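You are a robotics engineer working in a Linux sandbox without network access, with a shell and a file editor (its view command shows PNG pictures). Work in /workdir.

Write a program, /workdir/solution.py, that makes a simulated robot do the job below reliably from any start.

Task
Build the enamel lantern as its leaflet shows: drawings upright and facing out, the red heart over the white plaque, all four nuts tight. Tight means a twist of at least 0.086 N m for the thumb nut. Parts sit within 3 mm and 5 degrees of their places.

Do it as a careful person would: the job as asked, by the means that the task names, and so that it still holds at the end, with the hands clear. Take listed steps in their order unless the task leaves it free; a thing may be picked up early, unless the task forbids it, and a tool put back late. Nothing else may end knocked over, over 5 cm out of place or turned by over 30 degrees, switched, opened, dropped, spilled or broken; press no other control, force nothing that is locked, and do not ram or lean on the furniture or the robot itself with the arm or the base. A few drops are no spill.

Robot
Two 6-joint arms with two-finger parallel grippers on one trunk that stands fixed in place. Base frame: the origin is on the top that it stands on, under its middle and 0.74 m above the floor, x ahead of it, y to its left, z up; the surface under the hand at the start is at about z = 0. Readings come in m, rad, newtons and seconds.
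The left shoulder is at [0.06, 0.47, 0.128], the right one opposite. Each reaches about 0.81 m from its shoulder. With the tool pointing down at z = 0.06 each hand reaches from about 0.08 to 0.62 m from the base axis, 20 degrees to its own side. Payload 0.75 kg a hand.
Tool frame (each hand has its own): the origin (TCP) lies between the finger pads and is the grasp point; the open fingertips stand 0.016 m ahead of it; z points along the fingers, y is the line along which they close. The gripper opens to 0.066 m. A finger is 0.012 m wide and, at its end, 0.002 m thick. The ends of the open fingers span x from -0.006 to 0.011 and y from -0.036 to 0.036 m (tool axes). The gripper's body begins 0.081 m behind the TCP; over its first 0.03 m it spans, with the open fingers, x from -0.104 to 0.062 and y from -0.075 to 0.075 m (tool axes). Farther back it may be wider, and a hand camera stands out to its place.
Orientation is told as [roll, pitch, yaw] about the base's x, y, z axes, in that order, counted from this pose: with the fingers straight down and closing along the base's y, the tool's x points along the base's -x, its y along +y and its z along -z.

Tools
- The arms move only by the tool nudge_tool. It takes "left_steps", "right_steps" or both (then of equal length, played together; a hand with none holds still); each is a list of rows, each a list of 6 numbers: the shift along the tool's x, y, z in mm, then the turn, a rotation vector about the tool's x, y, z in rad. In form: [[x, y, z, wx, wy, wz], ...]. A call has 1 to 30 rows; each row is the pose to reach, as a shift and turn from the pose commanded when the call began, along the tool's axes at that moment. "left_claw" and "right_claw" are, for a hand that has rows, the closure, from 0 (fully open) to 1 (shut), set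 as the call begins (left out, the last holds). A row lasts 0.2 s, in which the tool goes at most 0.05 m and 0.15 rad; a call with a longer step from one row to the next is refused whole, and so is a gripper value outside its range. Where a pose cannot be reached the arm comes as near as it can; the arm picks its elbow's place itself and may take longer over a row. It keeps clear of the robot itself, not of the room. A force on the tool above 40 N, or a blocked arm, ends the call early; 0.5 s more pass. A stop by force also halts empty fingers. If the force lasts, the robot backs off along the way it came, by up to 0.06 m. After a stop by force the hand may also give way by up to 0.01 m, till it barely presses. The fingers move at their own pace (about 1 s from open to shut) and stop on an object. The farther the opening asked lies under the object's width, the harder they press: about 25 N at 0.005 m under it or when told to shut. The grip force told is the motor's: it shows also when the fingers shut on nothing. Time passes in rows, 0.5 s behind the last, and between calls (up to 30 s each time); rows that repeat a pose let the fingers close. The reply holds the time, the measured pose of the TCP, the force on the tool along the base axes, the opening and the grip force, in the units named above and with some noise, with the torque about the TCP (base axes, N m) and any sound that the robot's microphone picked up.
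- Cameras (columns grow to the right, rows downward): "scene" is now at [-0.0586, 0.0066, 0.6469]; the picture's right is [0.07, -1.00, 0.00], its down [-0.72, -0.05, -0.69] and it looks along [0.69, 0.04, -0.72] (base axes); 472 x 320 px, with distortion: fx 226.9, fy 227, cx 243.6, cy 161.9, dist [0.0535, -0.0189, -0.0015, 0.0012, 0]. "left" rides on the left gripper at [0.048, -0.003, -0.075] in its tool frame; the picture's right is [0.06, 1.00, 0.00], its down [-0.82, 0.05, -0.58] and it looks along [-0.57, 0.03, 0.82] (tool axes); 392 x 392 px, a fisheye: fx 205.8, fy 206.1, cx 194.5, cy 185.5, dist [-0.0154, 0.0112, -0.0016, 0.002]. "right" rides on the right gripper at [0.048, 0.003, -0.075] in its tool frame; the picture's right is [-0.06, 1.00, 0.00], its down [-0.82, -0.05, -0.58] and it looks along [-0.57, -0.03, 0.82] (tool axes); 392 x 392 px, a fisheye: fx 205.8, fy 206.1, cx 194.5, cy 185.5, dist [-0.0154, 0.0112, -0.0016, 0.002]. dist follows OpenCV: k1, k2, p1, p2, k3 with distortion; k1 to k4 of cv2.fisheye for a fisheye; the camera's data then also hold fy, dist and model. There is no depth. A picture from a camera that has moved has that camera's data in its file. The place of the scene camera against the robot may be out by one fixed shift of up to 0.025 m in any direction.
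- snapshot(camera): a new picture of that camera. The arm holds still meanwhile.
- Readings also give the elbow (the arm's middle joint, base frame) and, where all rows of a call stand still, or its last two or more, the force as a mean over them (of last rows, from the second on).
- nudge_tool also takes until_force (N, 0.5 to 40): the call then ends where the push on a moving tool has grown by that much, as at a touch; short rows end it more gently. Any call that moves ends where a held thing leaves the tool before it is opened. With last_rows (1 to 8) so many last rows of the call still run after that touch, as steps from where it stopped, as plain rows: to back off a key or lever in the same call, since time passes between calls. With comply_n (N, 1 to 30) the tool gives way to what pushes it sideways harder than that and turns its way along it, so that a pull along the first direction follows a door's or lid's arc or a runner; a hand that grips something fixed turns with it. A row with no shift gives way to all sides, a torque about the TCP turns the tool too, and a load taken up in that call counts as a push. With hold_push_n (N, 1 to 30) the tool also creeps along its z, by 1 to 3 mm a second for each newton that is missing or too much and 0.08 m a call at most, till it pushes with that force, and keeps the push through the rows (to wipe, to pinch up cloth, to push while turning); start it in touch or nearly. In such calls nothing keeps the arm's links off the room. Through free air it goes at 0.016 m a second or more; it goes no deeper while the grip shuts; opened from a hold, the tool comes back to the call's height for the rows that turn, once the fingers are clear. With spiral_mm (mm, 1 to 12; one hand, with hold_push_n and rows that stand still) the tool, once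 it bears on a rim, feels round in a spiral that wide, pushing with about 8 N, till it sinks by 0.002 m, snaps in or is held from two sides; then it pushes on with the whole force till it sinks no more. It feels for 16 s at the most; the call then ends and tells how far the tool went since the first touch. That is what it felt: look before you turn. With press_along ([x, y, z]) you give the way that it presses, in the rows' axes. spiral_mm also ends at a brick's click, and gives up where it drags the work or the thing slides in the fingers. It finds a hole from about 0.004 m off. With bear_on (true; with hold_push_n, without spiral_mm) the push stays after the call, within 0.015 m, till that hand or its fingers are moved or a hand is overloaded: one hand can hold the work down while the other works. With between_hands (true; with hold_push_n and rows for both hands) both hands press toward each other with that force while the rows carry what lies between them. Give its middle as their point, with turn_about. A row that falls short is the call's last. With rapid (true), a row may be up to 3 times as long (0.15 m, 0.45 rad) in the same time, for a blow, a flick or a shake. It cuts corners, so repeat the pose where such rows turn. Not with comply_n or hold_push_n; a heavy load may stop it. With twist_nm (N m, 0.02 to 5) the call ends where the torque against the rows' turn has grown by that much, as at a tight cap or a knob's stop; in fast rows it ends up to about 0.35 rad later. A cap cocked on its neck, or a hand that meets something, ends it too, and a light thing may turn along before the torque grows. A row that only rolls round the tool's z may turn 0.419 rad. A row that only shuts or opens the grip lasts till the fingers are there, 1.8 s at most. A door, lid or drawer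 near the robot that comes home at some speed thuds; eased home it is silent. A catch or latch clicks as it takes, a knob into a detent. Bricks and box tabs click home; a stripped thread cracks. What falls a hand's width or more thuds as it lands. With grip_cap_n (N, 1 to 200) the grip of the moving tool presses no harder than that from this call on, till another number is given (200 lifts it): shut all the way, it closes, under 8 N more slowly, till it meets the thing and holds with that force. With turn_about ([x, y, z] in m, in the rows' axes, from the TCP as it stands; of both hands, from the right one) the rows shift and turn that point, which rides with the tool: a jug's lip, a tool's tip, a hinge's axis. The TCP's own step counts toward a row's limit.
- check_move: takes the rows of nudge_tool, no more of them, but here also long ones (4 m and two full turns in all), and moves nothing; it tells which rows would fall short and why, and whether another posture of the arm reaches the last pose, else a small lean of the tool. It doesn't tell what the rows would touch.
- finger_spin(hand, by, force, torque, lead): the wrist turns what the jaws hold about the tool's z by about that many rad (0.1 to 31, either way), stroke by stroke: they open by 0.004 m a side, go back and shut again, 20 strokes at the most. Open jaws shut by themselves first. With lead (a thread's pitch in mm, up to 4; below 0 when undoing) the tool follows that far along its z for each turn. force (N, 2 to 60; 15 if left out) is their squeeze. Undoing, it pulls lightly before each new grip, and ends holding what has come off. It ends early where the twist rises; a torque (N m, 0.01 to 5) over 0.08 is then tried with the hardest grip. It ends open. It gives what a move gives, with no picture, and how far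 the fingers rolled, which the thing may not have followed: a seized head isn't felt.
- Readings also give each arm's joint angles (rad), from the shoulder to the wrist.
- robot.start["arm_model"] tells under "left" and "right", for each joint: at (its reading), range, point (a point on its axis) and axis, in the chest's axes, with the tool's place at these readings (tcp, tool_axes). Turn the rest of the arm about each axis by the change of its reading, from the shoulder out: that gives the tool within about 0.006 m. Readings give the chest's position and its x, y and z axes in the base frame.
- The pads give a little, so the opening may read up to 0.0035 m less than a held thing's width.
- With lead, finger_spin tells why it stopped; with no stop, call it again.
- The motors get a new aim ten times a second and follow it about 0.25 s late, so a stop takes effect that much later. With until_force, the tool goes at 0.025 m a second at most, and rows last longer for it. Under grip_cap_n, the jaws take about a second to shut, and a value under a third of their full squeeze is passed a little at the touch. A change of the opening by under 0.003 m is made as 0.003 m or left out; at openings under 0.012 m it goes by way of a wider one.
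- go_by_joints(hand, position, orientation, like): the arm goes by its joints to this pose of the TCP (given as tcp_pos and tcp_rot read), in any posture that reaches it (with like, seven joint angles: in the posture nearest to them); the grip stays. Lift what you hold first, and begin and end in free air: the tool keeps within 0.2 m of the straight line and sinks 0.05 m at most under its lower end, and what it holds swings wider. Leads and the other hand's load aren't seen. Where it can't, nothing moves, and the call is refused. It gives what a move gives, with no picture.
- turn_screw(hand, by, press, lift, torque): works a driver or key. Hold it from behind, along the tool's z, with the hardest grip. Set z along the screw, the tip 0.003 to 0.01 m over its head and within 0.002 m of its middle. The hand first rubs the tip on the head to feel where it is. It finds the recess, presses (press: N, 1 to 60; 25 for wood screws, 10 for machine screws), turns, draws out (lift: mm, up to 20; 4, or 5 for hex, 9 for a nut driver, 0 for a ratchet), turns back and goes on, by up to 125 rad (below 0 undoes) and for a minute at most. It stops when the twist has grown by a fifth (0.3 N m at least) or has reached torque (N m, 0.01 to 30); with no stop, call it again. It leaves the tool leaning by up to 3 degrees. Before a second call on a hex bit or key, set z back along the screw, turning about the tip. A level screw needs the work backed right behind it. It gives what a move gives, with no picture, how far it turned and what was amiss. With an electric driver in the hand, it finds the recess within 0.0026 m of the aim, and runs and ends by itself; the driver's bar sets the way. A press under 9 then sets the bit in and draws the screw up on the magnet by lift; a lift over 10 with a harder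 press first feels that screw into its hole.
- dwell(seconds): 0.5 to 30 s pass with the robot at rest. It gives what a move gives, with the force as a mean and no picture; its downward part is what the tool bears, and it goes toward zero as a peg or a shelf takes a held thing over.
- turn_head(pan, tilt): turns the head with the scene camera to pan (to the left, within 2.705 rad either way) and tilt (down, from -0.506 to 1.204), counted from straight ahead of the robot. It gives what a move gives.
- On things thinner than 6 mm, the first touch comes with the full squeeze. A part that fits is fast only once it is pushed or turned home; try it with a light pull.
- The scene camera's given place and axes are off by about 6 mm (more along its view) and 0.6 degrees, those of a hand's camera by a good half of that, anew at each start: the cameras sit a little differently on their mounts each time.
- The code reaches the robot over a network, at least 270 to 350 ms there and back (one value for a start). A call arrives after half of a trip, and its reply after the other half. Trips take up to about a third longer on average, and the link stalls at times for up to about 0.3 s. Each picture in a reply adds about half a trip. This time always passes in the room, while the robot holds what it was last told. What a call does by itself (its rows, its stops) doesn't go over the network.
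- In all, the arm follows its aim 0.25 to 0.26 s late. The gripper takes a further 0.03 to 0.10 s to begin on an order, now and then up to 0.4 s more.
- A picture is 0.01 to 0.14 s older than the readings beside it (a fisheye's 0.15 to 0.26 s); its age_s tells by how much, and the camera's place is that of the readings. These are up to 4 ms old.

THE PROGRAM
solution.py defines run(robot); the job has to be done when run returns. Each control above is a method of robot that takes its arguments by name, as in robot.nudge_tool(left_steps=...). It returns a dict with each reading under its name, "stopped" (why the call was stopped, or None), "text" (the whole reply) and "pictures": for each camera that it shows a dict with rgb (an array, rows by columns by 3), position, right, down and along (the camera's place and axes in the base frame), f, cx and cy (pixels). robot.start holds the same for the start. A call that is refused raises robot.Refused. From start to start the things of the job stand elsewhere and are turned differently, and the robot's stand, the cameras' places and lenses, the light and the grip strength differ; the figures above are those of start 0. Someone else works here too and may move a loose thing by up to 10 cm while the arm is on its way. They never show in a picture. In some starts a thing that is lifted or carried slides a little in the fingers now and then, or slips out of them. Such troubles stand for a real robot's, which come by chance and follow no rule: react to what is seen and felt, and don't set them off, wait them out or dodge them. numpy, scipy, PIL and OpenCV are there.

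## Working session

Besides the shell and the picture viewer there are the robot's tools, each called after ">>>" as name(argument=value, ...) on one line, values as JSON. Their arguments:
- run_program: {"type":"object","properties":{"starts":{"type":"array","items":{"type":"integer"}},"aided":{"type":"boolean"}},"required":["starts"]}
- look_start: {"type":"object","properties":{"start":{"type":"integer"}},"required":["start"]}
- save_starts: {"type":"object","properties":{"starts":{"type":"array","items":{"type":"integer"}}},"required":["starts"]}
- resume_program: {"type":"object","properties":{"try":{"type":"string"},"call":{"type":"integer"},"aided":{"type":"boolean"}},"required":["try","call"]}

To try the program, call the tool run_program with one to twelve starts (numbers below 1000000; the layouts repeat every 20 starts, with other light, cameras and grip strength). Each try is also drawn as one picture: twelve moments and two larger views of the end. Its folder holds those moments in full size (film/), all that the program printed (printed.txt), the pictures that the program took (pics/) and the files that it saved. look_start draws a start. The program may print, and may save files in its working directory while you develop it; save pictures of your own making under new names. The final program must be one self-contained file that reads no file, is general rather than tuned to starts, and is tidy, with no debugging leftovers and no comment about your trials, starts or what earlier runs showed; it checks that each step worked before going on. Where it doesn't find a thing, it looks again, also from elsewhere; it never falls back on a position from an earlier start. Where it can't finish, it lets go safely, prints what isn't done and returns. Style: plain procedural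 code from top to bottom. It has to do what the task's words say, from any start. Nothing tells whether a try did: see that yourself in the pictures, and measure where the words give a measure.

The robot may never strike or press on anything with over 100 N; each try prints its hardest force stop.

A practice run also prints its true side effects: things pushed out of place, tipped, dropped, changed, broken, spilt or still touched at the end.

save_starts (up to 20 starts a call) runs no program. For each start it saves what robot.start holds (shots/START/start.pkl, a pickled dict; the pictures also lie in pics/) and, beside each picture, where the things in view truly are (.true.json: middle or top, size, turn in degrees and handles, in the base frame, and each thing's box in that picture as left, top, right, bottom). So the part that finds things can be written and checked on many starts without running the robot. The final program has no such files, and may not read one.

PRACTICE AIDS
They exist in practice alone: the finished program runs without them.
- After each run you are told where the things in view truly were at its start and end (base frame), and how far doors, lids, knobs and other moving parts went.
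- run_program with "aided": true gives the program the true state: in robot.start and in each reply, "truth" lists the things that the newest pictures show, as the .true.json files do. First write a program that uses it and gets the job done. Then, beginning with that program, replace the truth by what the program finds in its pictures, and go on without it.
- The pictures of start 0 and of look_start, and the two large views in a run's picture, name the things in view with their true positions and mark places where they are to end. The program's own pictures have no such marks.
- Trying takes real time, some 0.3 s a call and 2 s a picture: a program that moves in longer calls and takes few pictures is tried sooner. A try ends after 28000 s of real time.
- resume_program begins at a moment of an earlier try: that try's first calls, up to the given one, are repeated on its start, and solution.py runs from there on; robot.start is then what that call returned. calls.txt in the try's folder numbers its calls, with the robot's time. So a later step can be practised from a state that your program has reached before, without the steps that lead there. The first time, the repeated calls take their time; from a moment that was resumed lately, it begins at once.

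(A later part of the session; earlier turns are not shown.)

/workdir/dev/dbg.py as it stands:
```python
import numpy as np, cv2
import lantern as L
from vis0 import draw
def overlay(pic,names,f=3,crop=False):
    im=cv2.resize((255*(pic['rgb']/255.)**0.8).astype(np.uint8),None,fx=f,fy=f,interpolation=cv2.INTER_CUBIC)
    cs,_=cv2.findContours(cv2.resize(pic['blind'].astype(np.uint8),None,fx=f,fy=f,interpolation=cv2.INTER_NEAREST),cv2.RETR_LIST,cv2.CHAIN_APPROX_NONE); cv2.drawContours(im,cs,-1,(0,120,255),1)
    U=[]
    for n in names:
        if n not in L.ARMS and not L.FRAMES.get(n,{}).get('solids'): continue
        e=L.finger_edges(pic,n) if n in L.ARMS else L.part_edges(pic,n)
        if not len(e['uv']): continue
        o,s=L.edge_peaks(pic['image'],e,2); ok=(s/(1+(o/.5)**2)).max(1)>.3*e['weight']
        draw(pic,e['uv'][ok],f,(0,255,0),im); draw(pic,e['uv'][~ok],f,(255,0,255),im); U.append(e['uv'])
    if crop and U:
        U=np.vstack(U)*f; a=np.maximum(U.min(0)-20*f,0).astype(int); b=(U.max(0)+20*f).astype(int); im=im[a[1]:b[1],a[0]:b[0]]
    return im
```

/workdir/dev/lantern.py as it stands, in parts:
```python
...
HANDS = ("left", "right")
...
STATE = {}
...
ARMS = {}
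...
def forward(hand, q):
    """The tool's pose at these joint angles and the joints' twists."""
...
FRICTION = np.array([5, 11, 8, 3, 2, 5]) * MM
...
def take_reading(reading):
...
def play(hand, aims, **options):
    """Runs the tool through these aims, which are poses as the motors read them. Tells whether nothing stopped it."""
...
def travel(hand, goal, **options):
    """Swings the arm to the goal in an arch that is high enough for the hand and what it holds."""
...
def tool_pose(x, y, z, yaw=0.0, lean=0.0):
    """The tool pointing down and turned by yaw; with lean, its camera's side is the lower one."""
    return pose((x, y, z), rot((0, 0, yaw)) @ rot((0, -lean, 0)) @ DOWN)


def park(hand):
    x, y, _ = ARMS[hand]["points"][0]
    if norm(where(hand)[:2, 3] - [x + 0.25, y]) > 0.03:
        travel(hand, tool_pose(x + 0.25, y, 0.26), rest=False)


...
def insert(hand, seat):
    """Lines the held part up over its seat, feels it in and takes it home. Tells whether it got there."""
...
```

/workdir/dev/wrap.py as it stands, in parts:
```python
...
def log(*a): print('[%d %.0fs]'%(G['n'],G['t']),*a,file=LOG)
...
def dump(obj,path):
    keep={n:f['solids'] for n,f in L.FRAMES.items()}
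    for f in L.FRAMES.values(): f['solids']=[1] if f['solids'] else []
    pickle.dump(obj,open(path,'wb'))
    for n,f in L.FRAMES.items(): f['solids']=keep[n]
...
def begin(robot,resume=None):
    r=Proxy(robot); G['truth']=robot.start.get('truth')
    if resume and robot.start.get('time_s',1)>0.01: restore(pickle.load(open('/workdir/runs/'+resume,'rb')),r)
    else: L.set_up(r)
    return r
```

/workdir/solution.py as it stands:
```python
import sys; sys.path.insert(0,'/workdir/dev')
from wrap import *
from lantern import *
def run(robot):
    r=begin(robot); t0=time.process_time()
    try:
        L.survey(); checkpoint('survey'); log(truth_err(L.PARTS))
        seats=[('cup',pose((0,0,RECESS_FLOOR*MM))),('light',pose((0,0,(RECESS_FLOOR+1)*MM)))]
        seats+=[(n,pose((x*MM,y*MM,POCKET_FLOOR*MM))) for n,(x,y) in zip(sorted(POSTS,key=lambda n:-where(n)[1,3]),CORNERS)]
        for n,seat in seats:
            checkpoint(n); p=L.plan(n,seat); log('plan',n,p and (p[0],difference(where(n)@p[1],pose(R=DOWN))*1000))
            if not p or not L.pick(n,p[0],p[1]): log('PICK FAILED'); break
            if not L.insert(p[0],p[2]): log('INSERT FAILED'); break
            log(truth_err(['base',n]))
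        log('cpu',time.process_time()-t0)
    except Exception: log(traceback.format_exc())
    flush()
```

>>> run_program(starts=[9], aided=true)

```text
start 9: the program ran to its end; ended at 605 s after 324 calls; force stops 0; side effects: none; picture: runs/010_start9/film.png
truly, at the start (base frame, m): lantern base middle [0.18, 0.01, 0.057], turned -90.0 degrees; candle cup middle [0.218, 0.141, 0.011], turned -151.0 degrees; tea light middle [0.205, 0.215, 0.015], turned 90.0 degrees; grooved post middle [0.29, 0.125, 0.058], turned -90.0 degrees; grooved post middle [0.29, 0.185, 0.058], turned -90.0 degrees; grooved post middle [0.29, 0.245, 0.058], turned -90.0 degrees; grooved post middle [0.29, 0.305, 0.058], turned -90.0 degrees; red heart panel middle [0.299, -0.23, 0.045], turned -90.0 degrees; yellow star panel middle [0.233, -0.13, 0.045], turned -90.0 degrees; green leaf panel middle [0.233, -0.23, 0.045], turned -90.0 degrees; blue flower panel middle [0.299, -0.13, 0.045], turned -90.0 degrees; top frame middle [0.13, -0.175, 0.019], turned -90.0 degrees; copper dome middle [0.304, 0.395, 0.018], turned 147.0 degrees; thumb nut middle [0.115, 0.125, 0.014], turned 90.0 degrees; thumb nut middle [0.115, 0.185, 0.014], turned 90.0 degrees; thumb nut middle [0.115, 0.245, 0.014], turned 90.0 degrees
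truly, at the end (base frame, m): lantern base middle [0.18, 0.012, 0.057], turned -89.0 degrees; candle cup middle [0.181, 0.012, 0.027], turned 135.0 degrees; tea light middle [0.181, 0.011, 0.032], turned 61.0 degrees; grooved post middle [0.289, 0.123, 0.058], turned -91.0 degrees; grooved post middle [0.221, 0.053, 0.057], turned -90.0 degrees; grooved post middle [0.14, -0.03, 0.057], turned -89.0 degrees; grooved post middle [0.222, -0.029, 0.057], turned -180.0 degrees; red heart panel middle [0.298, -0.23, 0.045], turned -90.0 degrees; yellow star panel middle [0.232, -0.13, 0.045], turned -90.0 degrees; green leaf panel middle [0.232, -0.23, 0.045], turned -90.0 degrees; blue flower panel middle [0.298, -0.13, 0.045], turned -90.0 degrees; top frame middle [0.13, -0.175, 0.019], turned -90.0 degrees; copper dome middle [0.304, 0.395, 0.018], turned 147.0 degrees; thumb nut middle [0.115, 0.125, 0.014], turned 90.0 degrees; thumb nut middle [0.115, 0.185, 0.014], turned 90.0 degrees; thumb nut middle [0.115, 0.245, 0.014], turned 90.0 degrees
```

```bash
cd /workdir; cut -c1-230 runs/010_start9/log.txt | sed -n '14,140p'
```

```text
[22 52s] travel r 24 at [182.1 -52.9 191.2] miss [ 3.2 -1.1 -8.8] dq [  0.5  16.4   6.  -18.7   0.5   5.1] F [-0.2 -2.1 -1.5] op 66.0
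[23 52s] pic right base=0.81 frame=0.55 post1=0.46 post2=0.47 post3=0.39 post4=0.47
[24 56s] travel r 10 at [ 197.4 -132.   160.3] miss [-1.5 -0.2  0.3] dq [ 5.6 -3.3  3.1 -3.8 -1.1  5.5] F [-0.3  0.5 -0.7] op 66.0
[25 56s] pic right base=0.78 frame=0.46 post1=0.79 post4=0.49
[27 63s] travel r 19 at [180.8 -52.6 148.7] miss [ 2.  -0.8 -1.3] dq [-3.4  4.7 -3.9 -5.3  7.1 -5.5] F [ 1.6 -1.1 -1.1] op 66.0
[28 63s] pic right base=0.77 post1=0.57 post2=0.43 post3=0.44 post4=0.42
[30 70s] travel r 22 at [ 308.7 -465.8  263. ] miss [-1.5  4.   3. ] dq [ -3.1 -20.9   7.5  24.3 -12.7  -8.7] F [ 1.5  0.  -0.1] op 66.0
[30 70s] CHECKPOINT survey
[30 70s] base[-0.2 -0.8 -0. ] frame[-1.  -1.2  0. ] dome[-1.2 -3.7  2.7] light[ 1.3 -0.3 -0.3] cup[ 0.1 -0.6 -0.4] red[ 1.  -3.2  0. ] blue[-4.8 -1.5  0. ] green[-2.1 -1.6  0. ] yellow[-2. -1.  0.] post1[ 1.6 -0.9  0. ] post2[ 1.9
[30 70s] CHECKPOINT cup
[30 70s] plan cup ('left', array([ 219.6,  140.1,   25.6,    0. ,    0. , -261.8]))
[32 79s] travel l 20 at [221.9 140.1  71.3] miss [2.2 0.  0.6] dq [-6.6 -1.3 -0.8  2.2 -3.4  3.7] F [-0.8  0.5 -0.8] op 66.0
[33 79s] pic left cup=0.52
[34 82s] glide l 6 at [221.1 138.2  44.9] miss [ 0.1 -1.7  0.4] dq [ 1.   1.5 -4.1  2.1 -0.8 -6. ] F [ 0.1  1.1 -0.2] op 59.0
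[35 84s] glide l 1 at [221.  141.4  42.2] miss [-0.1  1.5 -1.2] dq [-3.2  0.3  4.6  3.5 -1.8 -2.1] F [ 0.7 -0.3 -0.8] op 59.0
[36 85s] glide l 1 at [221.7 139.7  43.4] miss [ 0.7 -0.2 -0. ] dq [-1.5  0.9 -1.3  0.4 -0.5  4.4] F [ 2.4 -1.6 -1.3] op 59.0
[37 87s] glide l 1 at [220.1 140.7  43.4] miss [-0.9  0.8  0.1] dq [ 0.8 -0.2  0.3  1.2  5.2 -1. ] F [-0.1  1.2 -0.3] op 59.0
[38 89s] glide l 1 at [221.6 139.6  43.8] miss [ 0.6 -0.3  0.4] dq [ 0.2 -0.2 -1.4 -2.4 -0.1  1.7] F [-0.5  0.6 -1.2] op 59.0
[39 89s] pic left cup=0.62
[40 92s] glide l 4 at [221.6 138.3  26.4] miss [-0.2 -1.5  0.9] dq [ 1.2 -0.7 -2.8  2.5 -0.5 -0.3] F [ 0.3 -0.3  0. ] op 59.0
[41 93s] glide l 1 at [221.1 140.   24.1] miss [-0.7  0.2  0.7] dq [ 0.8 -3.   1.8  1.4  0.7 -4.9] F [-0.9  2.  -0.5] op 59.0
[42 95s] glide l 1 at [222.9 139.3  24.2] miss [ 1.1 -0.5  0.8] dq [-0.6  0.1 -3.4 -3.3  1.7  4.4] F [-0.2  0.1 -0.3] op 59.0
[43 97s] glide l 1 at [222.7 139.3  24.4] miss [ 0.8 -0.5  0.9] dq [-1.9 -4.5  3.   1.  -7.4 -4.1] F [-0.8  0.8  2.1] op 59.0
[44 99s] glide l 1 at [221.8 140.9  24.1] miss [0.  1.1 0.8] dq [-1.6  0.4 -3.4  0.5 11.1 -0.3] F [-0.4  1.7 -0.6] op 59.0
[46 103s] glide l 5 at [221.5 140.5  33.4] miss [-0.3  0.1 -2.8] dq [ 1.   7.3  0.6 -0.9 -3.6  1.9] F [-0.2 -0.1 -4.1] op 43.0
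[47 106s] glide l 7 at [220.5 141.7  64.2] miss [-1.   1.2 -2.2] dq [-0.1 -0.3  8.7  2.  -7.9 -0.6] F [-0.9  0.7 -1.5] op 43.0
[48 106s] pic left cup=0.59
[50 113s] travel l 14 at [177.2   6.6 135.7] miss [-2.9 -0.1 -1.7] dq [ 4.7  4.5 -1.   3.1  4.8 -4.9] F [-2.   3.4 -1.2] op 43.0
[51 113s] pic left base=0.69 cup=0.77
[52 117s] glide l 8 at [181.9   4.1  59.8] miss [ 1.5 -1.5 -0.9] dq [-1.8  7.2 -9.2 -0.9  1.7  0.9] F [-0.4  1.4  0. ] op 43.0
[53 117s] pic left base=0.68 cup=0.50
[54 120s] glide l 3 at [181.2   6.7  45.6] miss [0.3 1.2 1. ] dq [-1.2 -5.7  6.4 -0.1 -1.8  1.1] F [-0.7  1.2 -0.5] op 43.0
[55 121s] glide l 1 at [181.    6.4  44.6] miss [0.2 1.  1. ] dq [ 0.1 -3.9  3.4 -2.5  0.9  3.1] F [-0.5  4.  -0.8] op 43.0
[56 123s] glide l 1 at [181.2   5.9  44.1] miss [0.4 0.5 0.5] dq [-0.  -1.5  0.9 -2.5  0.9  3. ] F [-1.3  5.7 -0.1] op 43.0
[57 124s] glide l 1 at [181.1   4.9  43.8] miss [ 0.3 -0.5  0.2] dq [-0.7  1.2 -2.9  1.2  1.  -5.7] F [ 0.1  2.1 -0.8] op 43.0
[58 124s] line_up cup [ 0.  -2.6 -1.4  9.3 -7.9  5.1] sd [ 0.2  0.3  0.6 40.5 18.1 27.3]
[58 124s] pic left base=0.64 cup=0.71
[59 127s] glide l 1 at [182.8   2.6  40.9] miss [ 1.7  0.7 -1.3] dq [-3.8  0.7  3.2 -0.2 -4.4 -0.7] F [ 0.2  0.5 -1. ] op 43.0
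[60 129s] glide l 1 at [179.1   0.8  42.9] miss [-1.9 -1.1  0.7] dq [ 4.9 -0.9 -1.  -0.9 -0.8  4.9] F [-0.7  2.4 -0.8] op 43.0
[61 130s] glide l 1 at [179.3   1.1  42.6] miss [-1.7 -0.8  0.4] dq [ 3.2  0.6 -2.5  1.8  1.9 -1.5] F [-1.3  3.1 -0.4] op 43.0
[62 132s] glide l 1 at [181.2   1.5  42.8] miss [ 0.1 -0.4  0.6] dq [-0.   0.4 -2.8  0.1  2.   0.7] F [-0.3  1.8 -0.2] op 43.0
[63 134s] trim l 1 at [181.3   1.5  42.8] miss [ 0.2 -0.4 -0. ] dq [-0.1  0.1 -0.1 -0.1 -1.9 -1.1] F [ 0.3 -0.7 -0.4] op 43.0
[64 136s] trim l 1 at [181.4   1.3  42.7] miss [ 0.3 -0.6 -0.1] dq [ 0.6 -0.2  0.6 -2.2 -4.   1. ] F [-0.3 -1.3 -0.4] op 43.0
[65 136s] line_up cup [-0.3  3.6 -0.1 13.3  6.1  0.4] sd [ 0.2  0.3  0.6 46.1 20.6 31.2]
[65 136s] pic left base=0.61 cup=0.50
[66 138s] glide l 1 at [181.7   5.9  41.6] miss [ 0.6  1.2 -0.9] dq [-1.5  1.9  0.3 -1.   3.6  0.9] F [0.6 2.1 0.1] op 43.0
[67 140s] glide l 1 at [180.8   3.7  41.7] miss [-0.3 -1.  -1. ] dq [ 1.1  0.5  2.   0.1 -7.9  1.3] F [ 0.2 -1.6  0.4] op 43.0
[68 141s] glide l 1 at [181.1   5.6  42.2] miss [-0.   0.9 -0.4] dq [-1.   0.7  0.5  1.3  3.2 -1.2] F [-0.5  2.5 -1.1] op 43.0
[69 143s] glide l 1 at [182.2   2.   45.1] miss [ 1.1 -2.7  2.3] dq [ -1.4   1.2 -11.2   1.7   2.   -2.1] F [ 1.2 -2.5  0.8] op 43.0
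[70 145s] trim l 1 at [181.3   4.8  45.1] miss [ 0.2  0.1 -0.2] dq [ 0.7  0.2  0.3 -2.5 -0.4  0.8] F [-0.8  2.  -0.9] op 43.0
[71 146s] trim l 1 at [180.3   4.8  45.3] miss [-0.8  0.1  0.2] dq [-0.  -0.2 -0.4  4.1  2.3 -0.2] F [ 0.1 -1.  -0.5] op 43.0
[72 146s] line_up cup [  0.8  -2.1  -1.8 -10.6 -12.2  -2.1] sd [ 0.2  0.4  0.8 55.2 21.8 34.6]
[72 146s] pic left base=0.64 cup=0.47
[73 149s] glide l 1 at [181.3   3.3  43.6] miss [0.3 0.6 0.2] dq [-1.6 -0.5  0.4  1.8  2.  -4.1] F [ 0.1  0.8 -0.3] op 43.0
[74 150s] glide l 1 at [181.1   1.6  43.6] miss [ 0.1 -1.1  0.1] dq [ 1.7  0.3 -1.2 -3.1 -3.6  2.4] F [ 0.4 -2.1 -0.1] op 43.0
[75 152s] glide l 1 at [180.2   4.3  42.2] miss [-0.8  1.6 -1.1] dq [ 1.1  0.   4.5 -0.8  1.9  2.4] F [-1.   2.3 -1.1] op 43.0
[76 154s] glide l 1 at [181.1   3.1  42.2] miss [ 0.1  0.4 -1.2] dq [ 0.3  1.   2.6 -1.7 -2.6  0.8] F [ 0.7  0.2 -0.9] op 43.0
[77 156s] trim l 1 at [180.3   3.3  42.5] miss [-0.7  0.6  0.4] dq [ 0.1  0.4 -1.5  2.7  6.   0.1] F [-1.3  2.9 -0.8] op 43.0
[78 157s] trim l 1 at [180.8   1.6  42.4] miss [-0.2 -1.1 -0.1] dq [-0.3 -0.2  0.2  3.3 -5.2  0.6] F [ 0.6 -2.3  0. ] op 43.0
[79 157s] line_up cup [  0.4   3.3   3.7 -26.2  -4.4  -2. ] sd [ 0.2  0.3  0.6 42.7 21.  37.7]
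[79 157s] pic left base=0.60 cup=0.59
[80 160s] glide l 2 at [181.7   5.5  43.1] miss [ 0.7  0.  -3. ] dq [-1.5  6.7 -0.6  0.3 -2.7  0.8] F [ 0.7 -4.3 -1.8] op 43.0
[81 162s] glide l 1 at [181.4   6.6  45.6] miss [ 0.4  1.2 -0.6] dq [-1.6 -0.9  3.9  0.4 -0.6 -1.4] F [ 1.1 -4.2 -1.1] op 43.0
[82 163s] glide l 1 at [180.9   6.2  46.8] miss [-0.1  0.8  0.6] dq [ 0.2 -1.2  0.2 -0.8  4.1 -1.4] F [ 1.  -0.8 -0.4] op 43.0
[83 165s] glide l 1 at [181.    4.7  46.9] miss [-0.  -0.7  0.6] dq [ 0.4 -1.1 -0.5  0.3 -2.3  0.5] F [ 0.7 -3.2 -1. ] op 43.0
[84 167s] trim l 1 at [180.7   6.2  47. ] miss [-0.3  0.8  0.1] dq [-0.2 -0.3  0.4  1.2  3.7 -0.3] F [-1.   2.7 -1.4] op 43.0
[85 168s] trim l 1 at [182.5   5.5  47.2] miss [1.5 0.1 0.3] dq [ 0.1 -0.1 -0.7 -7.8 -0.3  0.5] F [-0.3 -1.1 -0.9] op 43.0
[86 168s] line_up cup [ -1.6  -0.1  -1.3 -10.1   5.1   2.4] sd [ 0.2  0.3  0.5 32.2 18.8 37.7]
[86 168s] pic left base=0.63 cup=0.58
[87 171s] glide l 1 at [180.3   4.   45.7] miss [-0.7 -1.6 -0.3] dq [ 0.4  3.6 -5.3  4.7 -0.  -2.8] F [ 1.9 -3.6 -1.1] op 43.0
[88 173s] glide l 1 at [181.    6.   46.2] miss [0.  0.4 0.2] dq [ 0.7 -3.2  4.8 -2.5 -4.1  2.8] F [ 0.8 -3.1 -1.1] op 43.0
[89 174s] trim l 1 at [181.    5.9  46.4] miss [0.1 0.3 0.2] dq [ 0.1  0.  -0.8 -0.7  2.6  0. ] F [ 0.1 -1.6 -2. ] op 43.0
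[90 176s] trim l 1 at [180.9   5.8  46.6] miss [-0.1  0.2  0.2] dq [ 0.3 -0.  -0.7 -0.6  2.1  0.2] F [-0.9  0.9 -1.3] op 43.0
[91 176s] line_up cup [  0.    0.2  -0.2 -28.3  -1.   -1.1] sd [ 0.2  0.4  0.7 44.1 20.4 40.6]
[91 176s] pic left base=0.63 cup=0.55
[92 178s] glide l 1 at [182.    5.5  46. ] miss [ 1.  -1.2 -0.4] dq [-1.6  1.3 -0.9  0.4 -6.3 -0.8] F [ 1.6 -4.2 -0.1] op 43.0
[93 180s] glide l 1 at [180.    5.9  46.3] miss [-1.  -0.8 -0.1] dq [ 2.8  0.4 -0.3 -0.7 -2.   1.8] F [ 0.3 -4.8 -0.7] op 43.0
[94 182s] glide l 1 at [180.5   6.7  46.1] miss [-0.5  0.  -0.3] dq [ 0.4 -0.9  2.7  1.4 -3.1  1.9] F [ 1.4 -3.8 -1.6] op 43.0
[95 183s] trim l 1 at [180.5   6.7  46.3] miss [-0.5  0.   0.2] dq [ 0.  -0.3 -0.3  2.6  1.3 -0. ] F [ 0.9 -1.1 -1.1] op 43.0
[96 185s] trim l 1 at [180.5   6.6  46.4] miss [-0.5 -0.1  0.1] dq [ 0.1  0.2 -0.7  2.6  1.2  0. ] F [ 0.8 -2.7 -1.6] op 43.0
[97 188s] glide l 6 at [181.    7.4  41.3] miss [-0.   0.7  2. ] dq [ 0.3 -4.4  0.5 -1.6  4.8  0.8] F [ 0.2  0.9 -1.3] op 43.0
[97 188s] home [-0.   0.8 -0.1  1.3 -1.2 -0. ]
[99 193s] glide l 7 at [182.9   6.1  67.5] miss [1.2 0.2 0.9] dq [-0.4 -0.4 -2.3 -5.4  3.1 -1.9] F [ 1.8 -1.5 -0.9] op 55.0
[100 193s] placed [-0.9  1.2 -1.1 -0.2 -9.2  0. ]
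[100 193s] pic left base=0.64 cup=0.60
[101 196s] glide l 6 at [182.2   5.1 138.6] miss [-0.6 -1.1 -1.4] dq [ 1.5  7.8 -7.8  0.9  5.2 -3.8] F [-0.3  0.2 -3.9] op 55.0
[101 196s] base[ 1.1 -2.  -0. ] cup[ 0.2 -0.8 -1.1]
[101 196s] CHECKPOINT light
[101 196s] plan light ('left', array([  208.5,   211.9,    31.7,     0. ,     0. , -1047.2]))
[102 201s] travel l 14 at [208.8 211.7  81.8] miss [ 0.3 -0.4  4.8] dq [ -0.2 -17.2   0.7   0.1   1.   -2. ] F [-1.1  3.5 -0.8] op 66.0
[103 201s] pic left light=0.93
[104 204s] glide l 6 at [208.5 212.   53.9] miss [ 0.4  0.3 -0.3] dq [ 0.2  2.3 -1.4 -3.3  2.2  3.3] F [-0.5  0.2 -2.1] op 54.0
[105 206s] glide l 1 at [208.8 210.6  53.9] miss [ 0.7 -1.1  0.6] dq [ 1.1  0.1 -2.7 -2.1 -1.2  1.7] F [ 0.7 -1.1 -1. ] op 54.0
[106 208s] glide l 1 at [208.3 212.7  52.9] miss [ 0.1  1.  -0.3] dq [-2.1 -2.9  4.7 -0.1 -3.8 -2.6] F [-1.   0.6 -1.6] op 54.0
[107 210s] glide l 1 at [208.6 212.5  53.9] miss [0.4 0.8 0.7] dq [-2.6 -3.5  1.4 -0.1  1.2 -3.2] F [-2.7  1.4 -0.7] op 54.0
[108 211s] glide l 1 at [208.8 211.1  53.4] miss [ 0.6 -0.6  0.2] dq [-0.8  1.4 -2.6  0.1  0.3 -1.4] F [ 0.1 -0.4 -1.2] op 54.0
[109 211s] pic left light=0.91
[110 214s] glide l 4 at [208.9 211.6  35.1] miss [ 0.6 -0.1  0.2] dq [-0.7  1.3 -2.5 -1.6  2.5  5.2] F [-0.1  1.3 -2. ] op 54.0
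[111 216s] glide l 1 at [208.1 210.2  34.1] miss [-0.1 -1.5  1.1] dq [ 3.4 -0.9 -3.8 -0.7  1.9 -0.1] F [ 0.6 -2.  -1.8] op 54.0
[112 218s] glide l 1 at [207.3 213.1  31.9] miss [-1.   1.4 -1. ] dq [-1.9 -0.5  5.2  4.1 -1.4 -2.1] F [-0.1 -0.1 -1.1] op 54.0
[113 219s] glide l 1 at [208.7 213.3  32.1] miss [ 0.4  1.6 -0.8] dq [-2.1 -0.7  4.6 -3.7 -2.8 -1.6] F [-0.2  0.9 -1.8] op 54.0
[114 221s] glide l 1 at [208.5 211.3  33.4] miss [ 0.3 -0.4  0.5] dq [ 1.7  0.8 -3.1 -3.3  3.5  1.7] F [ 0.5 -1.3 -1.6] op 54.0
[116 226s] glide l 5 at [208.3 209.9  45.8] miss [ 0.1 -0.8  0.3] dq [ 0.8 -1.6  0.6  0.7 -3.9  1. ] F [-0.2  0.4 -3.1] op 37.0
[117 229s] glide l 7 at [208.4 209.9  79.3] miss [ 0.1 -0.   0.3] dq [-0.8 -3.7  2.7  1.  -4.2 -2.6] F [0.4 0.5 0. ] op 37.0
[118 229s] pic left light=0.76
[119 234s] travel l 14 at [179.1   5.9 143.4] miss [-2.2 -0.1 -4.5] dq [ 4.8  8.8  1.3 -0.7  1.7 -5.9] F [-1.4  4.1 -1.2] op 37.0
[120 234s] pic left base=0.66 light=0.58
[121 238s] glide l 7 at [184.7   5.8  80.1] miss [ 3.2 -0.3  0.6] dq [-6.9  1.7 -5.1  1.1  0.6  0.4] F [-1.3  3.2 -0.2] op 37.0
[122 238s] pic left base=0.66 light=0.73
[123 241s] glide l 4 at [179.9   6.3  62.3] miss [-1.4  0.2 -0.9] dq [ 2.6  0.9  1.9  0.1 -0.1  3.4] F [ 0.3  0.9 -1.9] op 37.0
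[124 242s] glide l 1 at [182.7   4.6  62.2] miss [ 1.4 -1.5 -0.1] dq [ -1.8  -0.6   1.1  -0.7 -10.5  -0.8] F [ 1.7 -4.4  0.1] op 37.0
[125 244s] glide l 1 at [180.7   7.8  62.3] miss [-0.6  1.7  0.2] dq [ 0.3  0.4 -0.9 -0.2 10.3 -0.9] F [ 0.4  0.3 -0.5] op 37.0
[126 246s] glide l 1 at [180.6   7.9  61.2] miss [-0.7  1.8 -0.9] dq [0.2 0.7 2.5 0.3 5.8 2. ] F [ 0.   2.4 -1.3] op 37.0
[127 248s] glide l 1 at [181.8   4.2  63.5] miss [ 0.5 -1.9  1.2] dq [ 0.5 -0.4 -3.8 -1.1 -3.8  2.5] F [ 0.4 -0.6  0.4] op 37.0
[128 248s] line_up light [-0.2  1.9 -1.6  8.5 -4.2 -1.8] sd [ 0.2  0.3  0.4 10.2 12.2 22.8]
[128 248s] pic left base=0.64 light=0.77
[129 250s] glide l 1 at [182.1   5.5  62. ] miss [ 0.9 -0.3  0.2] dq [-1.2  2.3 -4.6 -0.9  3.5  2.4] F [ 0.7 -1.8  1.4] op 37.0
[130 252s] glide l 1 at [179.7   5.5  61.6] miss [-1.5 -0.3 -0.3] dq [ 2.3  1.3 -1.2  2.4  2.  -6.9] F [-0.1 -1.2 -0.2] op 37.0
[131 253s] glide l 1 at [180.5   7.3  59.5] miss [-0.7  1.5 -2.3] dq [-0.2  1.5  5.8  1.9 -1.1  1.9] F [-0.1  3.4 -1.4] op 37.0
[132 255s] glide l 1 at [181.4   5.9  60. ] miss [ 0.2  0.1 -1.9] dq [ 0.1  0.8  5.2 -1.3 -8.   1.1] F [ 1.8 -5.7 -0.8] op 37.0
[133 257s] trim l 1 at [181.4   6.2  60.1] miss [0.2 0.3 0.1] dq [-0.1 -0.4  0.4 -1.3  1.   0. ] F [-0.7 -0.1 -1.4] op 37.0
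[134 258s] trim l 1 at [181.3   6.3  60.1] miss [0.1 0.4 0. ] dq [ 0.1 -0.4  0.7 -1.4  1.   0.2] F [ 1.3 -2.3 -0.3] op 37.0
[135 258s] line_up light [-0.3 -0.3  1.8 -0.2 -2.1 -0.3] sd [ 0.2  0.2  0.3  7.4 10.  22.8]
[135 258s] pic left base=0.64 light=0.77
[136 261s] glide l 1 at [181.9   4.9  61.5] miss [ 0.7 -1.  -0.4] dq [-2.1  2.7 -3.4  3.  -1.5 -2.8] F [ 0.9 -4.8  0.1] op 37.0
[137 262s] glide l 1 at [180.4   7.2  60.5] miss [-0.8  1.3 -1.3] dq [0.2 1.2 2.8 1.6 2.8 1. ] F [ 1.2 -1.7 -1.3] op 37.0
[138 264s] glide l 1 at [181.9   6.   62.3] miss [0.7 0.1 0.4] dq [-0.3 -2.8  3.2 -3.  -4.2  0.7] F [ 1.5 -2.1 -1.8] op 37.0
```

View /workdir/runs/010_start9/film.png

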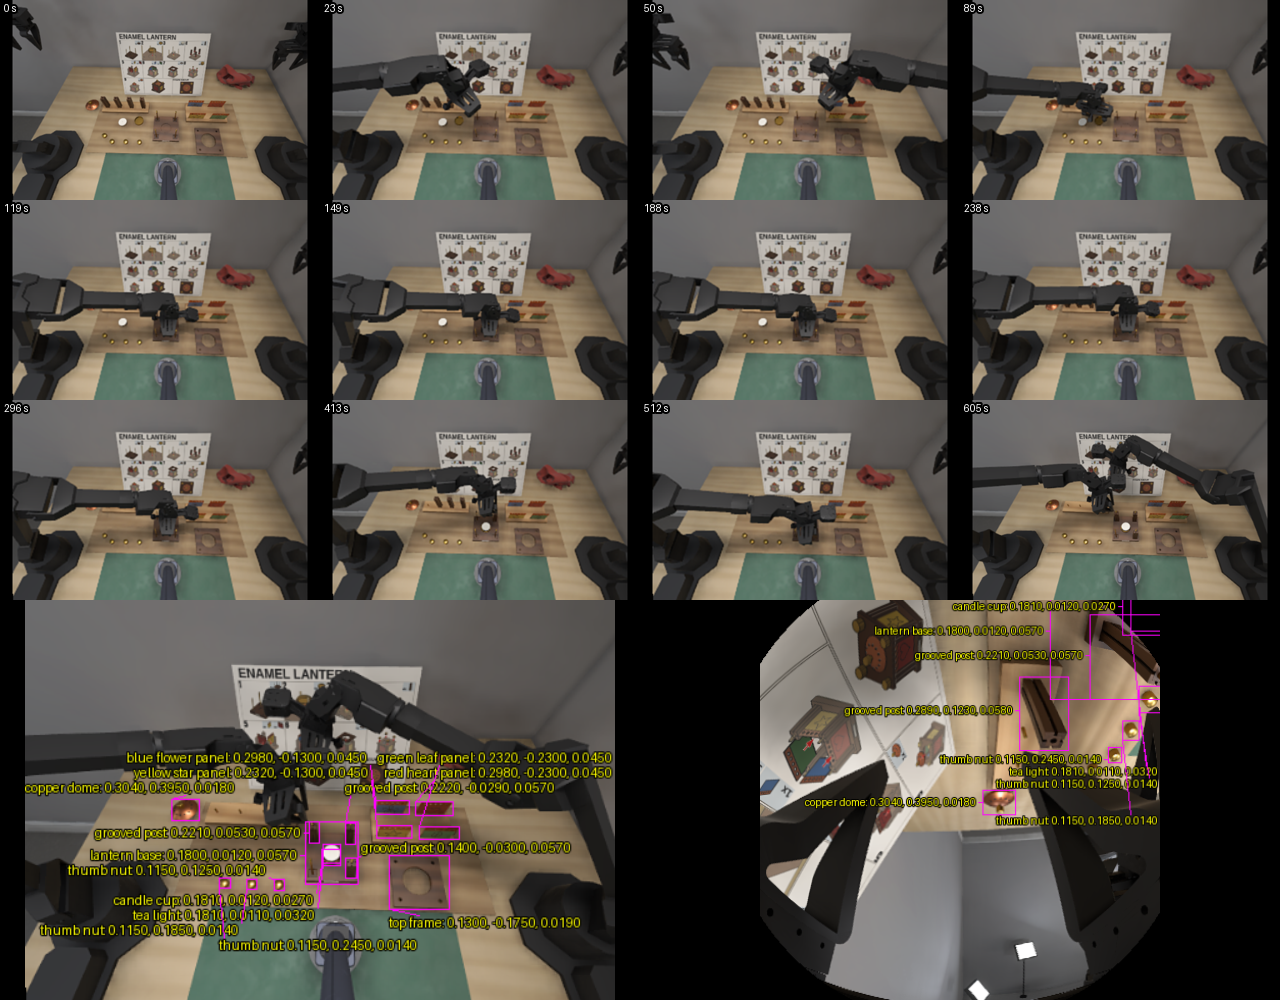

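```bash
cd /workdir; grep -v -E "glide l 1 |trim l" runs/010_start9/log.txt | cut -c1-200 | awk -F'[][ ]' '$2>175' | cut -c1-190 | tail -120
```

```text
[182 346s] travel l 18 at [224.3 -30.6 197.9] miss [ 1.9 -0.9 -5.4] dq [-1.4 12.1 -2.2 -3.8 -1.8 -4.7] F [ 2.  -2.4  1.5] op 17.5
[183 346s] pic left base=0.65 post2=0.73
[184 348s] glide l 2 at [221.2 -29.8 183.2] miss [-1.4 -0.2 -4.2] dq [ 3.4  7.7 -0.1 -2.6  3.5  3. ] F [ 1.8 -3.   0.5] op 17.5
[189 355s] line_up post 2 [ 0.9 -0.2  0.2  0.8  1.1 -1.6] sd [0.2 0.3 0.4 5.2 2.7 6.9]
[189 355s] pic left base=0.71 post2=0.75
[192 359s] line_up post 2 [-0.5  0.4 -0.6  3.2  5.4 -0.3] sd [0.2 0.3 0.4 4.9 2.5 6.6]
[192 359s] pic left base=0.68 post2=0.74
[195 363s] line_up post 2 [-0.1  1.5 -1.2  8.   5.3 -2.5] sd [0.2 0.3 0.4 4.7 2.4 6.4]
[195 363s] pic left base=0.68 post2=0.75
[202 374s] line_up post 2 [ 0.2  0.8 -1.3  3.  -2.3 -1. ] sd [0.2 0.3 0.4 4.6 2.3 6.1]
[202 374s] pic left base=0.67 post2=0.75
[206 380s] line_up post 2 [-0.1  0.2  0.   1.   1.6 -0.5] sd [0.2 0.3 0.3 4.5 2.3 5.9]
[206 380s] pic left base=0.69 post2=0.74
[209 384s] line_up post 2 [ 0.1 -0.3 -0.1 -0.6  0.1  0.2] sd [0.2 0.3 0.3 4.4 2.2 5.8]
[209 384s] pic left base=0.68 post2=0.74
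[212 391s] dip l 5 at [223.  -29.8 180.2] miss [0.3 0.3 1.6] dq [-0.3 -3.2  0.  -1.5 -0.1  0.4] F [ 0.9  2.  -1.9] op 17.5
[212 391s] dipped -3.430852323570349
[213 391s] seen -3.45346159489765 [ 0.2  0.2 85.  11.7  3.1  0.2]
[213 391s] pic left base=0.68 post2=0.73
[214 395s] glide l 8 at [222.5 -29.5 156.9] miss [-0.1 -0.4  1.8] dq [-0.3  0.4 -6.8  1.3  7.4  3.6] F [-0.7  1.8 -1.5] op 17.5
[214 395s] down [-0.3 -0.4 61.8  0.1  3.3  2.4]
[215 398s] glide l 8 at [223.  -29.4 132.8] miss [ 0.5 -0.3  0.8] dq [ 0.3 -2.5  2.2 -2.1 -5.6  5. ] F [ 0.7 -3.1 -0.5] op 17.5
[215 398s] down [ 0.6 -0.6 37.7 -4.6 -2.2  4.8]
[216 401s] glide l 8 at [222.6 -29.2 107.9] miss [ 0.  -0.1 -0. ] dq [-0.3 -2.2  4.8  2.6 -7.3 -4.7] F [ 0.4  0.1 -1.3] op 17.5
[216 401s] down [ 0.2 -0.4 12.8 -4.9 -2.  -1.5]
[217 403s] glide l 3 at [222.6 -28.9 100.2] miss [ 0.   0.2 -0.8] dq [-0.   2.5 -2.1 -1.4  3.8 -0.4] F [-0.1 -1.  -0.8] op 17.5
[217 403s] down [-0.   0.5  5.1  4.2  0.4 -1.6]
[218 406s] glide l 6 at [223.3 -29.2  93.1] miss [ 0.7 -0.   0. ] dq [-1.6  2.8 -5.5 -0.   6.8 -0.2] F [ 1.1 -2.2  0.2] op 17.5
[218 406s] home [ 0.6  0.2 -2.1  3.5  1.9 -0. ]
[220 411s] glide l 7 at [223.4 -28.4 114.5] miss [ 0.1  0.7 -3.3] dq [ 0.2  5.9  0.4 -3.3  1.5  2.4] F [ 0.8 -0.8 -0.9] op 29.5
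[221 411s] placed [  0.   -0.3  -2.2   8.2  -3.3 -12.6]
[221 411s] pic left base=0.67 post2=0.65
[222 413s] glide l 2 at [223.7 -28.6 139.1] miss [ 0.4 -0.2 -0.9] dq [-0.1  2.4 -1.  -1.1 -0.3 -0.5] F [ 0.7 -0.2 -3.1] op 29.5
[222 413s] base[ 2.1 -1.8 -0. ] post2[ 2.2 -1.9 -1.2]
[222 413s] CHECKPOINT post 3
[222 413s] plan post 3 ('left', array([  293.9,   246.3,    95.6,  -332.1,  -364.5, -1450.9]))
[223 417s] travel l 12 at [294.2 244.7 147.6] miss [ 0.4 -1.7  6.8] dq [  1.7 -19.1  -1.3   6.2  -5.2  -1.6] F [-2.1  1.8 -0.4] op 65.5
[224 417s] pic left post3=0.72
[225 421s] glide l 6 at [297.5 243.7 117.5] miss [1.8 0.2 1. ] dq [-5.3  2.8 -6.   2.4  4.5 -6. ] F [ 0.  -0.8 -1.4] op 33.6
[228 424s] pic left post3=0.77
[229 427s] glide l 4 at [297.1 243.9  98.5] miss [ 0.7 -0.7  0.9] dq [ 0.5 -1.8 -0.4  2.5 -3.8  4.1] F [ 2.3 -1.5 -0.1] op 33.6
[233 434s] glide l 5 at [295.6 244.7 106.7] miss [-0.9  0.5 -1.2] dq [-1.  -1.5  6.5  4.  -4.6 -3.8] F [ 0.2  0.7 -3. ] op 17.5
[234 437s] glide l 7 at [295.4 243.7 139.6] miss [-0.3 -1.1 -0.1] dq [ 2.1  0.6  0.8  3.5 -3.1 -1.6] F [ 0.7 -2.2  0.5] op 17.5
[235 437s] pic left post3=0.75
[236 443s] travel l 15 at [140.1 -26.6 195.5] miss [-1.7  1.1 -8.3] dq [ 5.5 13.3  2.9 -7.7  8.1  0.5] F [-0.1  2.2 -1.4] op 17.5
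[237 443s] pic left base=0.70 post3=0.71
[238 445s] glide l 2 at [142.  -27.3 185.3] miss [ 0.2  0.2 -2.7] dq [-0.7  5.3 -0.1  0.6  2.2  1.4] F [ 1.1 -4.4  0.4] op 17.5
[243 452s] line_up post 3 [-1.   1.2 -0.5  4.7  1.7  0.5] sd [0.2 0.4 0.4 5.2 2.7 7.6]
[243 452s] pic left base=0.71 post3=0.69
[250 463s] line_up post 3 [ 1.2  0.8 -1.   4.3 -5.7  0.9] sd [0.2 0.4 0.4 4.9 2.5 7.2]
[250 463s] pic left base=0.69 post3=0.70
[257 474s] line_up post 3 [-0.4 -0.  -0.4  0.2  4.6 -0.3] sd [0.2 0.3 0.4 4.8 2.4 6.9]
[257 474s] pic left base=0.74 post3=0.71
[260 478s] line_up post 3 [ 0.8  1.2 -1.1  4.6 -0.2 -1.3] sd [0.2 0.3 0.4 4.7 2.3 6.6]
[260 478s] pic left base=0.72 post3=0.70
[267 490s] line_up post 3 [ 0.6 -0.7  0.7 -1.5 -3.7 -3.5] sd [0.2 0.3 0.4 4.6 2.3 6.3]
[267 490s] pic left base=0.72 post3=0.72
[270 494s] line_up post 3 [-0.3  0.5  0.2  1.6  2.   2.7] sd [0.2 0.3 0.3 4.6 2.2 6.1]
[270 494s] pic left base=0.70 post3=0.68
[273 500s] dip l 4 at [142.2 -28.6 178.8] miss [ 0.5 -0.5 -0.4] dq [ 0.2  0.2  1.8 -2.3 -5.6  1.9] F [-0.9  2.3 -3.4] op 17.5
[273 500s] dipped -5.392643103311307
[274 500s] seen -5.436695999555042 [-0.  -0.1 83.1 14.2  4.8  3.4]
[274 500s] pic left base=0.73 post3=0.70
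[275 504s] glide l 8 at [142.1 -27.9 155.8] miss [ 0.4 -0.5  2. ] dq [ 0.3 -1.4 -4.2 -2.6  2.4  3.8] F [ 0.  -2.7  0.4] op 17.5
[275 504s] down [ 0.5 -0.7 60.2 -2.7 -1.5  2.4]
[276 507s] glide l 8 at [142.5 -27.4 132. ] miss [ 0.6 -0.   1.1] dq [-2.5 -3.7  3.5  4.6 -5.6 -6.6] F [-0.9 -1.1  1.5] op 17.5
[276 507s] down [ 0.7 -0.5 36.3 -6.5 -0.1 -1.4]
[277 510s] glide l 8 at [142.4 -27.8 106.9] miss [ 0.6 -0.5 -0.1] dq [-1.3 -0.1  1.7  2.  -5.8 -3.4] F [-1.8  1.2 -0.6] op 17.5
[277 510s] down [ 0.7 -0.8 11.3 -4.3 -0.8 -0.3]
[278 512s] glide l 2 at [142.4 -27.9 101. ] miss [ 0.7 -0.5 -0.6] dq [-0.2  3.6 -4.1 -3.4  2.6  9.1] F [-0.2 -2.8  1.7] op 17.5
[278 512s] down [ 0.5 -0.3  5.3  2.7  1.5  6.7]
[279 515s] glide l 6 at [142.3 -27.7  93.7] miss [ 0.5 -0.3  0. ] dq [-1.1  1.9 -3.6  0.4  3.7  4. ] F [-0.3 -3.4  1.2] op 17.5
[279 515s] home [ 0.3 -0.2 -2.   1.8  2.7  4.4]
[281 520s] glide l 7 at [143.3 -25.8 114.1] miss [ 0.9  1.8 -4.2] dq [-1.3  5.3  3.9 -4.7  1.9 -5.1] F [-0.8 -1.7 -1.3] op 29.5
[282 520s] placed [ 0.4 -0.4 -2.1 12.1 -0.4  9.1]
[282 520s] pic left base=0.71 post3=0.58
[283 522s] glide l 2 at [142.8 -26.3 138.8] miss [-0.5 -0.5 -1.2] dq [ 1.2  3.9 -2.3 -0.   1.2 -4.4] F [ 0.3 -0.9 -4. ] op 29.5
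[283 522s] base[ 2.9  0.3 -0. ] post3[ 2.2 -0.1 -1.1]
[283 522s] CHECKPOINT post 4
[283 522s] plan post 4 ('left', array([  294.7,   187.7,    95.6,  -340.5,  -359.9, -1487.8]))
[284 527s] travel l 13 at [296.7 186.3 148.4] miss [ 2.  -1.6  7.5] dq [ -3.5 -13.6  -6.5   8.5  -2.   -0.4] F [-0.1 -0.1  0.1] op 65.5
[285 527s] pic left post4=0.80
[286 530s] glide l 7 at [296.2 184.2 117.2] miss [ 0.4 -0.2  0.7] dq [-1.1  0.5 -2.6  1.2  2.5 -1.5] F [ 1.1 -1.   1.6] op 33.6
[291 537s] pic left post4=0.76
[292 540s] glide l 4 at [293.7 185.2  98. ] miss [-1.3  0.2  0.4] dq [ 3.2 -4.2  2.9 -3.4 -0.3  4.8] F [-1.5  1.1  0.3] op 33.6
[298 551s] glide l 5 at [293.2 184.5 106.4] miss [-0.7 -1.1 -0.8] dq [  0.4   5.4  -2.6   6.8   3.9 -19. ] F [ 0.8 -0.2 -3.8] op 17.5
[299 554s] glide l 7 at [294.1 183.5 139.7] miss [ 0.9 -1.   0.3] dq [ -1.    3.3  -3.9   3.6  -0.  -11.1] F [ 2.2 -1.3 -0.9] op 17.5
[300 554s] pic left post4=0.77
[301 558s] travel l 8 at [223.3  57.5 200. ] miss [-0.6  1.1 -3.3] dq [ 2.8  3.4  3.9 -7.   2.2  5.8] F [-1.8  2.  -1.3] op 17.5
[302 558s] pic left base=0.76 post4=0.74
[303 561s] glide l 3 at [223.2  55.8 187.4] miss [-1.1 -0.1  0. ] dq [ 2.3  0.8 -1.6 -0.2  3.9  1.2] F [ 1.2 -0.4  0.5] op 17.5
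[308 568s] line_up post 4 [ 1.5  0.1  0.  -0.7 -3.8  4.5] sd [0.2 0.3 0.4 5.3 2.5 6.9]
[308 568s] pic left base=0.76 post4=0.71
[311 572s] line_up post 4 [-0.1  0.  -0.  -1.4  0.8 -1.6] sd [0.2 0.3 0.3 4.9 2.3 6.5]
[311 572s] pic left base=0.77 post4=0.77
[312 575s] dip l 5 at [224.7  55.4 180.8] miss [-0.1  0.3  2.3] dq [ 0.3 -6.7  2.  -0.8 -2.6  1.1] F [0.6 0.3 0.5] op 17.5
[312 575s] dipped -2.6724409103746627
[313 575s] seen -2.657238065596146 [-0.1  0.2 85.8 11.6  4.   2.8]
[313 575s] pic left base=0.76 post4=0.76
[314 579s] glide l 8 at [224.3  56.3 157.5] miss [-0.1  0.2  1.7] dq [-0.1 -4.9  1.5  0.6 -1.2  0.6] F [-1.3  0.8 -0.7] op 17.5
[314 579s] down [-0.  -0.1 62.6 -4.4 -1.4  1.2]
[315 582s] glide l 8 at [225.1  56.  132.9] miss [ 0.7 -0.   0.2] dq [-0.8 -1.7  2.2 -0.6 -5.3  0.6] F [ 0.5 -1.3 -0.2] op 17.5
[315 582s] down [ 0.9 -0.3 38.  -3.5 -2.7  2.6]
[316 585s] glide l 8 at [224.9  55.7 108.6] miss [ 0.5 -0.3  0.7] dq [-0.7 -0.2 -1.9  0.1  0.6  4.3] F [ 0.9 -1.3  1.7] op 17.5
[316 585s] down [ 0.4 -0.5 13.7 -1.4  1.4  4.5]
[317 587s] glide l 3 at [224.5  56.  100.9] miss [ 0.2 -0.  -0. ] dq [-0.2  1.8 -3.4 -1.9  4.8 -4.6] F [ 0.3 -1.8  0.8] op 17.5
[317 587s] down [ 0.2  0.2  5.9  3.1 -1.5 -6.2]
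[318 590s] glide l 6 at [224.6  56.1  93.3] miss [0.2 0.  0.4] dq [-1.3  0.2 -1.9  1.6  3.5 -1.5] F [ 0.8 -1.1  2.3] op 17.5
[318 590s] home [ 0.1  0.1 -1.6  0.5  1.8 -0.3]
[320 595s] glide l 7 at [223.2  57.8 113.7] miss [-1.4  1.6 -4.2] dq [ -0.8   5.6   5.7   5.5   1.9 -11.8] F [-0.4 -1.3 -1.3] op 29.5
[321 595s] placed [-0.1 -0.3 -1.5  3.5 -0.1 -9.8]
[321 595s] pic left base=0.76 post4=0.59
[322 597s] glide l 2 at [223.9  57.1 140.2] miss [ 0.7 -0.6  0.2] dq [ 0.8  2.6 -5.  -5.2  2.6 10.3] F [ 0.6 -0.2 -3.6] op 29.5
[322 597s] base[ 3.5 -0.7 -0. ] post4[ 3.1 -0.8 -0.5]
[322 597s] CHECKPOINT post 1
[322 597s] plan post 1 ('right', array([ 295. ,  120.7,   95.6,  364.9, -345.8, 1594.2]))
[324 604s] !! nudge_tool None [('right hand out of reach, approached as far as the arm can', 'row 4 (row 4: the arm would meet the other arm; short by 0.006 m and 0.017 rad)')]
[324 604s] travel r 21 at [363.4  81.7 156.4] miss [ 68.6 -38.6  16. ] dq [-121.4  -35.2   11.   -12.5   21.1  -20. ] F [  2.9 -26.1   6.6] op 64.8
[324 604s] Traceback (most recent call last):
RuntimeError: the right arm was stopped on its way
```

```bash
cd /workdir; cat dev/fric3.py; echo ------; cat runs/007_start9/solution.py | head -50; ls runs/007_start9 runs/006_start1 runs/005_start1; head -c 600 runs/010_start9/calls.txt; tail -n 3 runs/010_start9/calls.txt | cut -c1-400
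```

```text
import sys; sys.path.insert(0,'/workdir/dev')
from kin import *; import pickle
np.set_printoptions(precision=1,suppress=True,linewidth=200,formatter={'float':lambda x:'%5.1f'%x})
s=int(sys.argv[1]); st=pickle.load(open(f'shots/{s}/start.pkl','rb'))
L=pickle.load(open(f'runs/006_start{s}/log.pkl','rb'))
for h in sys.argv[2:]:
    a=Arm(st,h)
    for tag,cmd,r in L:
        if tag=='up': continue
        q=np.array(r[h+'_joint angles'])[IDX]; qc=a.ik(*cmd[h],q)
        print('%-7s%6.1f'%(tag,r['time_s']),(r[h+'_tcp_pos']-cmd[h][0])*1000,np.array(r[h+'_tcp_rot'])*1000,(q-qc)*1000,np.array(r[h+'_wrist_force']))
------
import sys; sys.path.insert(0,'/workdir/dev')
from wrap import *
def run(robot):
    r=begin(robot); t0=time.process_time()
    try:
        L.survey(); checkpoint('survey'); log(truth_err(L.PARTS))
        for h in L.HANDS: log(h,L.STATE['mean'][L.ARMS[h]['slot']]*1000,L.ARMS[h]['lag'].T*1000)
        log('cpu',time.process_time()-t0)
    except Exception: log(traceback.format_exc())
    flush()
runs/005_start1:
calls.txt
film
film.png
log.pkl
pics
printed.txt
solution.py

runs/006_start1:
calls.txt
film
film.png
log.pkl
pics
printed.txt
solution.py

runs/007_start9:
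calls.txt
ck_survey.pkl
film
film.png
log.txt
ov
pics
printed.txt
solution.py
1 2.4 s nudge_tool
2 2.7 s snapshot
3 5.4 s nudge_tool
4 5.8 s snapshot
5 8.2 s nudge_tool
6 10.7 s nudge_tool
7 11.1 s snapshot
8 13.8 s nudge_tool
9 14.2 s snapshot
10 14.8 s snapshot
11 23.4 s nudge_tool
12 25.7 s nudge_tool
13 26.1 s snapshot
14 30.4 s nudge_tool
15 30.8 s snapshot
16 36.1 s nudge_tool
17 37.4 s nudge_tool
18 37.8 s snapshot
19 43.0 s nudge_tool
20 44.6 s nudge_tool
21 49.5 s nudge_tool
22 51.8 s nudge_tool
23 52.2 s snapshot
24 56.4 s nudge_tool
25 56.9 s snapshot
26 62.1 s nudge_tool
27 63.4 s nudge_tool
28 63.8 s snapshot
29 69.1 s nudge_tool
30 70.4 s nudge_tool
31 77.322 597.3 s nudge_tool
323 602.6 s nudge_tool
324 604.4 s nudge_tool
```

```bash
cd /workdir; cp solution.py tmp/sol_a.py; cat > solution.py <<'E'
import sys; sys.path.insert(0,'/workdir/dev')
from wrap import *
from lantern import *
def run(robot):
    r=begin(robot); D=[]; rng=np.random.default_rng(1)
    try:
        for h in HANDS: L.park(h)
        for h,goal in (('left',tool_pose(.2,0,.19,-.9,.45)),('right',tool_pose(.33,-.05,.13,.9,0))):
            L.travel(h,goal); a=ARMS[h]; c=a['q']+a['lag'][:,0]
            def go(tag,aims):
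                L.play(h,[forward(h,q)[0] for q in aims]); D.append((h,tag,np.array(aims),a['q'].copy(),STATE['reading']['time_s']))
            def wait(s):
                take_reading(r.dwell(seconds=s)); D.append((h,'wait',D[-1][2][-1:],a['q'].copy(),STATE['reading']['time_s']))
            F=FRICTION+.001
            for k in list(np.arange(0,3.1,.25))+[9]+list(np.arange(2.75,-3.1,-.25))+[9]+list(np.arange(-2.75,2.1,.25))+[9]:
                if k==9: wait(1);wait(2);wait(4)
                else: go('stair',[c+k*F])
            for i in range(14):
                t=c+rng.normal(size=6)*.004
                go('dith2',[t+F*k*(-1)**j for j,k in enumerate((1.8,1.5,1.3,1.1,.9,.7,.5,0)) for _ in range(2)])
            for i in range(14):
                t=c+rng.normal(size=6)*.004
                go('dith1',[t+F*k*(-1)**j for j,k in enumerate(np.linspace(4,0,16))])
            for i in range(14):
                t=c+rng.normal(size=6)*.004; s=np.sign(rng.normal(size=6))
                go('step',[t+F*s*1.5]*3); go('step',[t]); wait(1)
            L.park(h)
    except Exception: log(traceback.format_exc())
    pickle.dump(D,open('D.pkl','wb'))
E
```

```text
(no output)
```

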